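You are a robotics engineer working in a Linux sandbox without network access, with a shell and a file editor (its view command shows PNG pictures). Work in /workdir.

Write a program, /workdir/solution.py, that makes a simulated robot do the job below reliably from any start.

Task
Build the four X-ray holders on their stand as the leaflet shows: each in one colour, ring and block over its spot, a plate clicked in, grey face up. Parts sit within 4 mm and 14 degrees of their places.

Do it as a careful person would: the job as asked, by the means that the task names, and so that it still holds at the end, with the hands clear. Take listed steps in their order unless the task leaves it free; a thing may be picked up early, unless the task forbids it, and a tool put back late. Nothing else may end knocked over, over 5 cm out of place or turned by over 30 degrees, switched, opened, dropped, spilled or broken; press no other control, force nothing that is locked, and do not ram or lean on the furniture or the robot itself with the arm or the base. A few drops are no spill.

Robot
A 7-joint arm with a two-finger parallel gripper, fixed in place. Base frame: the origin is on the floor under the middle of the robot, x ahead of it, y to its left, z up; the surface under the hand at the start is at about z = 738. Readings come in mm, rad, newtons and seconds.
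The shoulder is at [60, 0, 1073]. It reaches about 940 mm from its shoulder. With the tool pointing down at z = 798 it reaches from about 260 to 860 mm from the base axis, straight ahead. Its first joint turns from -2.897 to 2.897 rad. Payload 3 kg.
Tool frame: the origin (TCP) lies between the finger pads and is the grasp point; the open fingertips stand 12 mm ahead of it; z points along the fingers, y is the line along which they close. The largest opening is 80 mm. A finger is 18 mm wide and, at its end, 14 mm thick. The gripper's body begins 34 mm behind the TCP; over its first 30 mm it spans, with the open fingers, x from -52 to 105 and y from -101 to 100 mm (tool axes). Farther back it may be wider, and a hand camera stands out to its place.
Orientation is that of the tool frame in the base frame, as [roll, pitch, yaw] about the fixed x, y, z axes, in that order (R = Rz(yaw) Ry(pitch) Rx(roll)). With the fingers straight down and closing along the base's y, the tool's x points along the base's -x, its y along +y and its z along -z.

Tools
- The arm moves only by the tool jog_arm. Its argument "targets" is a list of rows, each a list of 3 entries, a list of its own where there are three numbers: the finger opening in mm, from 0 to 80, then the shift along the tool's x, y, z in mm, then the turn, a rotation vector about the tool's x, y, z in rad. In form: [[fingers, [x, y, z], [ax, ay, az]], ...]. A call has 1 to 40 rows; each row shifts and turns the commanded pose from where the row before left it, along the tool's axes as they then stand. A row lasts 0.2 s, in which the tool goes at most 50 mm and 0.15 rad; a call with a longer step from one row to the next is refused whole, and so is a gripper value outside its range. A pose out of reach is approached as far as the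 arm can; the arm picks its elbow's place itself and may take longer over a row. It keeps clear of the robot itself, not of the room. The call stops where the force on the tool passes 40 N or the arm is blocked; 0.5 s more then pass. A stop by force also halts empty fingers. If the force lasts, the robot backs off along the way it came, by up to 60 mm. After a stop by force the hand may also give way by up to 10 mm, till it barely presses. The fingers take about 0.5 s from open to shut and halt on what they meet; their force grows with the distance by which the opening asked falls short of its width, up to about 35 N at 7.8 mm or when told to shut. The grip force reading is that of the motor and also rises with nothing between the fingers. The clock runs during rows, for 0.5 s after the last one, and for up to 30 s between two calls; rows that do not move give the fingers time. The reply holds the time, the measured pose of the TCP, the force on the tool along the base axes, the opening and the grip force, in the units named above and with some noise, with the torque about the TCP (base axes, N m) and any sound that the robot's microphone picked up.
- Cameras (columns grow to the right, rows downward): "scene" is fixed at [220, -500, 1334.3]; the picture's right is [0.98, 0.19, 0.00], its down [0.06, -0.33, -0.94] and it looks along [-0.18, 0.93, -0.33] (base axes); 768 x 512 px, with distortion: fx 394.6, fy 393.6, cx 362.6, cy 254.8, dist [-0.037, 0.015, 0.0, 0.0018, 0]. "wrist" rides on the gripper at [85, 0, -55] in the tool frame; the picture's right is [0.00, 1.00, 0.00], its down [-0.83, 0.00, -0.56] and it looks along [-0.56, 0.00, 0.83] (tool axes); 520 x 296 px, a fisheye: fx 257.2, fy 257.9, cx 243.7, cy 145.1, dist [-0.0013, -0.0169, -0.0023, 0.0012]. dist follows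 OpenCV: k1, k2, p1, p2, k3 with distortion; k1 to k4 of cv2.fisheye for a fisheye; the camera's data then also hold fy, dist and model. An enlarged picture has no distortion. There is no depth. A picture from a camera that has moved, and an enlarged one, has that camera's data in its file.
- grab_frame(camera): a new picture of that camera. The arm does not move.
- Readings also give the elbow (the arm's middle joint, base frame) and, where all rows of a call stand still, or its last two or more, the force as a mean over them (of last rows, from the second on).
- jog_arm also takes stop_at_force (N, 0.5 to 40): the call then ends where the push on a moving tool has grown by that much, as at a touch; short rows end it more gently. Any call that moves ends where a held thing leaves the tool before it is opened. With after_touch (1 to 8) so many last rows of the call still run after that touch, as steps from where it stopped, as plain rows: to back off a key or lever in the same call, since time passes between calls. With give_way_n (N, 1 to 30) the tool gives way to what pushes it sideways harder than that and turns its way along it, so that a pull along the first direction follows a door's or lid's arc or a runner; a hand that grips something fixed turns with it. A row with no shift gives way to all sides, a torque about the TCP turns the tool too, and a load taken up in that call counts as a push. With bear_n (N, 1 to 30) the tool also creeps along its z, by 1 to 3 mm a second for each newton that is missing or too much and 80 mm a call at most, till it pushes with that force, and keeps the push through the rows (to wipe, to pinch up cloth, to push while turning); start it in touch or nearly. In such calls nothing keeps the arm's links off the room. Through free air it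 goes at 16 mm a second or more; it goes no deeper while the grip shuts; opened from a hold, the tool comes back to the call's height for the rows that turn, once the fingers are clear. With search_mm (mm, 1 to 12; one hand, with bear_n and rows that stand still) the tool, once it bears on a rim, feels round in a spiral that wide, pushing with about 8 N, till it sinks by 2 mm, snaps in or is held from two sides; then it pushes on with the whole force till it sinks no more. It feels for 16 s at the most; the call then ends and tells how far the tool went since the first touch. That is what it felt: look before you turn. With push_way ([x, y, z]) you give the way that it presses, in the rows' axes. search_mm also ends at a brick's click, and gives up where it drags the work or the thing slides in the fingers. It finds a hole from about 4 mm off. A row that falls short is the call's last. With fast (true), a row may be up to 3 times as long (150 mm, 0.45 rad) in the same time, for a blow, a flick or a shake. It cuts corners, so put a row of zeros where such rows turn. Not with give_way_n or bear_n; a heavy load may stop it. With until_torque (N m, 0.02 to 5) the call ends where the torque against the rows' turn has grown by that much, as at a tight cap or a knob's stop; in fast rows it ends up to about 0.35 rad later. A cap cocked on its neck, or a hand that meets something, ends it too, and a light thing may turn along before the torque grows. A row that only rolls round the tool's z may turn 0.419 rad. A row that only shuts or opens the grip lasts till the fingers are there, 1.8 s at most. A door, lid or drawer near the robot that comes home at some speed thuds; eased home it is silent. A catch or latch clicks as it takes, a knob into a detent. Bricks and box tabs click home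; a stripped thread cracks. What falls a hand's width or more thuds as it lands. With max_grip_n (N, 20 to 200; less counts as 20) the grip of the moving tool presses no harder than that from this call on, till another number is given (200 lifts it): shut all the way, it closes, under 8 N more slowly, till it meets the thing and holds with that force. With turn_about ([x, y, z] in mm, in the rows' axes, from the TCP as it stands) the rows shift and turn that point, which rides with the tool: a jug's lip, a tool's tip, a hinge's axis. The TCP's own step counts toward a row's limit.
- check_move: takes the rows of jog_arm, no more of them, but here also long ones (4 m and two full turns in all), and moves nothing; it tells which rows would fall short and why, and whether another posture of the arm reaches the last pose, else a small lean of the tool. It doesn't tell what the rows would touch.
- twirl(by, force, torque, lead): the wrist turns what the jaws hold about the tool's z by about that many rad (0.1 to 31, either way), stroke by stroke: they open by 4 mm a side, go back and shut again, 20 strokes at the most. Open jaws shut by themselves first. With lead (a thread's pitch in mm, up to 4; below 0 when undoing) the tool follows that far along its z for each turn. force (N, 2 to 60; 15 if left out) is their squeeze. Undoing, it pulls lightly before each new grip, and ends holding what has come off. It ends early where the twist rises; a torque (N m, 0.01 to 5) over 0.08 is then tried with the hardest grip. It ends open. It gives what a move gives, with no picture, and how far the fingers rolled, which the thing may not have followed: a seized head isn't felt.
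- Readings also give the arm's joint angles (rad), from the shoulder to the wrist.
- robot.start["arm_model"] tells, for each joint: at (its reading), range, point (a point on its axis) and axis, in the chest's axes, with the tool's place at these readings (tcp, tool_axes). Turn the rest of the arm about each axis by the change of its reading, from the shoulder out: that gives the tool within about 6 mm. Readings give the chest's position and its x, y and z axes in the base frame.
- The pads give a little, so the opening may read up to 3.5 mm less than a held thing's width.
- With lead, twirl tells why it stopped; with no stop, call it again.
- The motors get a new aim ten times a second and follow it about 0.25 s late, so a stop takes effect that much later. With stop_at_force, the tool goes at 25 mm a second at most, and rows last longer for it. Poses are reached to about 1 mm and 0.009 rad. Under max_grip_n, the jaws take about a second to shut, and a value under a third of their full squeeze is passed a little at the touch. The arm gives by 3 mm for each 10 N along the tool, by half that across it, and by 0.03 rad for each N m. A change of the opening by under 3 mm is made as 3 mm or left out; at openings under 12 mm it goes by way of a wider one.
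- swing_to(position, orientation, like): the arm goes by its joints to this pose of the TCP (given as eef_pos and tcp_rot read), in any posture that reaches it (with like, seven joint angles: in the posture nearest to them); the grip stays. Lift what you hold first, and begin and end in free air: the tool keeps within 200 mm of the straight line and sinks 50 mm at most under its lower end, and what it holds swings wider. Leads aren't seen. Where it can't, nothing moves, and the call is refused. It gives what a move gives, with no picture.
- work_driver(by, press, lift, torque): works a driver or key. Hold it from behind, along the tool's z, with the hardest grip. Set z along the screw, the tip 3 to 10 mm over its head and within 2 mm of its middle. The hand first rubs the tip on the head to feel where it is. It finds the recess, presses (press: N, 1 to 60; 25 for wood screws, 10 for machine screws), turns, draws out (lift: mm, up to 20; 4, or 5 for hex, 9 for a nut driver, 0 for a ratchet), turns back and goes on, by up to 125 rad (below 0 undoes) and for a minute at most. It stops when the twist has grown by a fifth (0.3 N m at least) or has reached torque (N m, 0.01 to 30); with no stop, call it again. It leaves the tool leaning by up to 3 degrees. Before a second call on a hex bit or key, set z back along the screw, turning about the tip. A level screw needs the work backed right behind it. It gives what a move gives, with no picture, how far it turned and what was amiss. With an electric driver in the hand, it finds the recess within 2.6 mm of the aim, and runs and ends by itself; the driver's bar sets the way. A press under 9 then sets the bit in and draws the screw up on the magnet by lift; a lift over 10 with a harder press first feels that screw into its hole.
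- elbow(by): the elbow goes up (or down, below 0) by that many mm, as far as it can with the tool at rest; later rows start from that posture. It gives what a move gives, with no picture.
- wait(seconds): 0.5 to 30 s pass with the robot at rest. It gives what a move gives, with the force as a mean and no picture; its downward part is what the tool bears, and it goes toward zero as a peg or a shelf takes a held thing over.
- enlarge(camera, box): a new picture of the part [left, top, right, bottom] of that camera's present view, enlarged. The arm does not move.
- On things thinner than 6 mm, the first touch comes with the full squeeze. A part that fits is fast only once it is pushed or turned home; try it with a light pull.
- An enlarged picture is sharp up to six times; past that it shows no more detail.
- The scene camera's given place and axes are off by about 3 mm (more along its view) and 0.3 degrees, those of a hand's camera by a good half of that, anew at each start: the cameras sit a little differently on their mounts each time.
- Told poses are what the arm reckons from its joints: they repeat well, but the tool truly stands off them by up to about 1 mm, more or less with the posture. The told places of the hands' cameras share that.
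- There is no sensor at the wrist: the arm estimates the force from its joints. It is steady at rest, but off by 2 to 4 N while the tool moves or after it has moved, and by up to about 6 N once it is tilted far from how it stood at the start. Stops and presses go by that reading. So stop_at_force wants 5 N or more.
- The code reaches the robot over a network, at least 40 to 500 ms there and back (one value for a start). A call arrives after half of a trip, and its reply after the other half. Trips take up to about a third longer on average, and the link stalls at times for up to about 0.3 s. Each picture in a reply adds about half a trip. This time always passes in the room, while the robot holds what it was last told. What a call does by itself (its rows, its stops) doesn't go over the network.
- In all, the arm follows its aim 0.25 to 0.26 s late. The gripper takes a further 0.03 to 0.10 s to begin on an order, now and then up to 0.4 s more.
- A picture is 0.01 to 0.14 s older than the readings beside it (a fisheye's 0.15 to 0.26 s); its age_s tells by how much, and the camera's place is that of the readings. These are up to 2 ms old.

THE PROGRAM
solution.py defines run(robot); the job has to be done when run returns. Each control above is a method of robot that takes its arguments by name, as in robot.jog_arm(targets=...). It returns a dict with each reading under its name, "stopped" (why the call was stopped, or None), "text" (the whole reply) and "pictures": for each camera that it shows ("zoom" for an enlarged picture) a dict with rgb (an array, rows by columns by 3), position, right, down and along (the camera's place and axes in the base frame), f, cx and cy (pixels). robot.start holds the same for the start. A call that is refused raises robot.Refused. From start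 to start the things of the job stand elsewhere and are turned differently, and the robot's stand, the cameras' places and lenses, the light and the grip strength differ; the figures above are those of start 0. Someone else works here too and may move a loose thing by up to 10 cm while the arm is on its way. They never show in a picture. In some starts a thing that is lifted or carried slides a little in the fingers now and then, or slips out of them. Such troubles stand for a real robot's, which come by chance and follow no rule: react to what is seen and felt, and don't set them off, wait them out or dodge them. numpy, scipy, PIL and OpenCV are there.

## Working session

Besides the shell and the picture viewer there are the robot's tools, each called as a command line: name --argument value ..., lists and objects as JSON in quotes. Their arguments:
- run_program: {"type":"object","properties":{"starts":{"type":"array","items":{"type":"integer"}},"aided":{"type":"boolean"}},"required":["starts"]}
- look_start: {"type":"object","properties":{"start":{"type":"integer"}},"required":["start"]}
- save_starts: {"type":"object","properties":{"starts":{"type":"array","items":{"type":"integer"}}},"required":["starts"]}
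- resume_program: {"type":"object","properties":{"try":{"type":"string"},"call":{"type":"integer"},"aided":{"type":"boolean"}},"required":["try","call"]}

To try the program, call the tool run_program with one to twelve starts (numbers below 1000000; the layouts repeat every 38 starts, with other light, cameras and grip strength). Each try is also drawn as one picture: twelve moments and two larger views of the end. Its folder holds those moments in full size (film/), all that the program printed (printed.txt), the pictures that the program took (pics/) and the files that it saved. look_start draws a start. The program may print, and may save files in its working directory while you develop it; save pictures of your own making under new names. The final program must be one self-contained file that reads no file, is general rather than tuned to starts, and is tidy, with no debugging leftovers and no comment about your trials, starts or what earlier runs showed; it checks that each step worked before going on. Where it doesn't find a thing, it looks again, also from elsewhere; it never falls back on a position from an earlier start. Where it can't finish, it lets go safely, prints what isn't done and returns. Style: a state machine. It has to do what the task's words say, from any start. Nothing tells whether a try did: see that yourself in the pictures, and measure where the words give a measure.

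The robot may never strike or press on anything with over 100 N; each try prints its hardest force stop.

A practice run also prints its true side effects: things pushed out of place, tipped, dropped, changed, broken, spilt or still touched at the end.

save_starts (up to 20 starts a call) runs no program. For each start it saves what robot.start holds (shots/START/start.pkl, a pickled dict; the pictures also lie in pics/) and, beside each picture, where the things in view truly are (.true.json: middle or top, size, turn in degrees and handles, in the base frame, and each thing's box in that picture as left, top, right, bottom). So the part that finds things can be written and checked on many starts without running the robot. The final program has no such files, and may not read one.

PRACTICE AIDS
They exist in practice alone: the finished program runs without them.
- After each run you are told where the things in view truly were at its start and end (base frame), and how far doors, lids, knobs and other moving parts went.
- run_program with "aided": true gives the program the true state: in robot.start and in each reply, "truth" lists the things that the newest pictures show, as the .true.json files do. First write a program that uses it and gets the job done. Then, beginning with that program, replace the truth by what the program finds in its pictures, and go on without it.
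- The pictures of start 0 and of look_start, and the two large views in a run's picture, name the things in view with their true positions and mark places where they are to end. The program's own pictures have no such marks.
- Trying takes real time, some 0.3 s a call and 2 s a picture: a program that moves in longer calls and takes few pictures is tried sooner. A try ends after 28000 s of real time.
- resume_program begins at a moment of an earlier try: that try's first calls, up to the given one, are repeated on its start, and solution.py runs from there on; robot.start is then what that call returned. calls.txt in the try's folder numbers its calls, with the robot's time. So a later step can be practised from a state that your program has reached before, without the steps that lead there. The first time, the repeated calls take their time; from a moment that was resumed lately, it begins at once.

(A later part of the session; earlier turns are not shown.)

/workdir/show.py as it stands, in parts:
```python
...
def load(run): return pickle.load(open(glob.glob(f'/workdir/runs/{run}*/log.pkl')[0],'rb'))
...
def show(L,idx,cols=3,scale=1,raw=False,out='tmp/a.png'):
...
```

View /workdir/tmp/a.png

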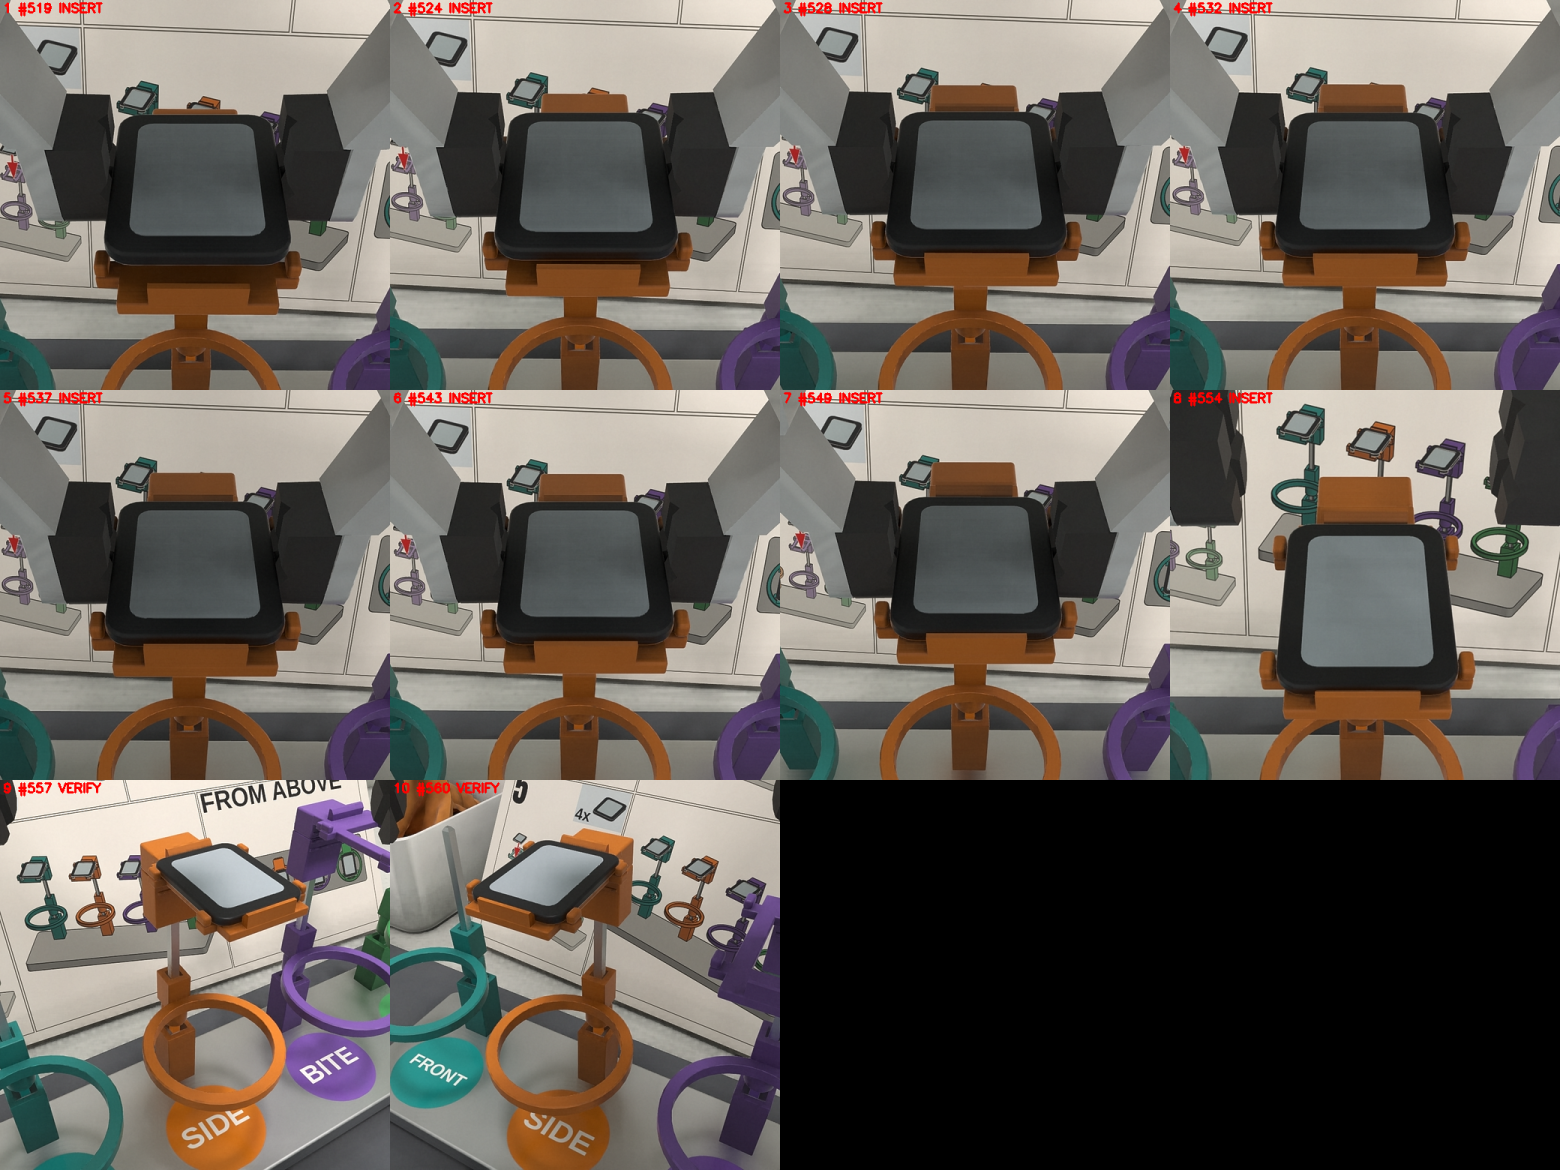

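```bash
cd /workdir && ./py -c "
from show import *
L=load('013')['log']; show(L,[13,17,8,33,28,61],3,1,True)"
```

```text
(no output)
```

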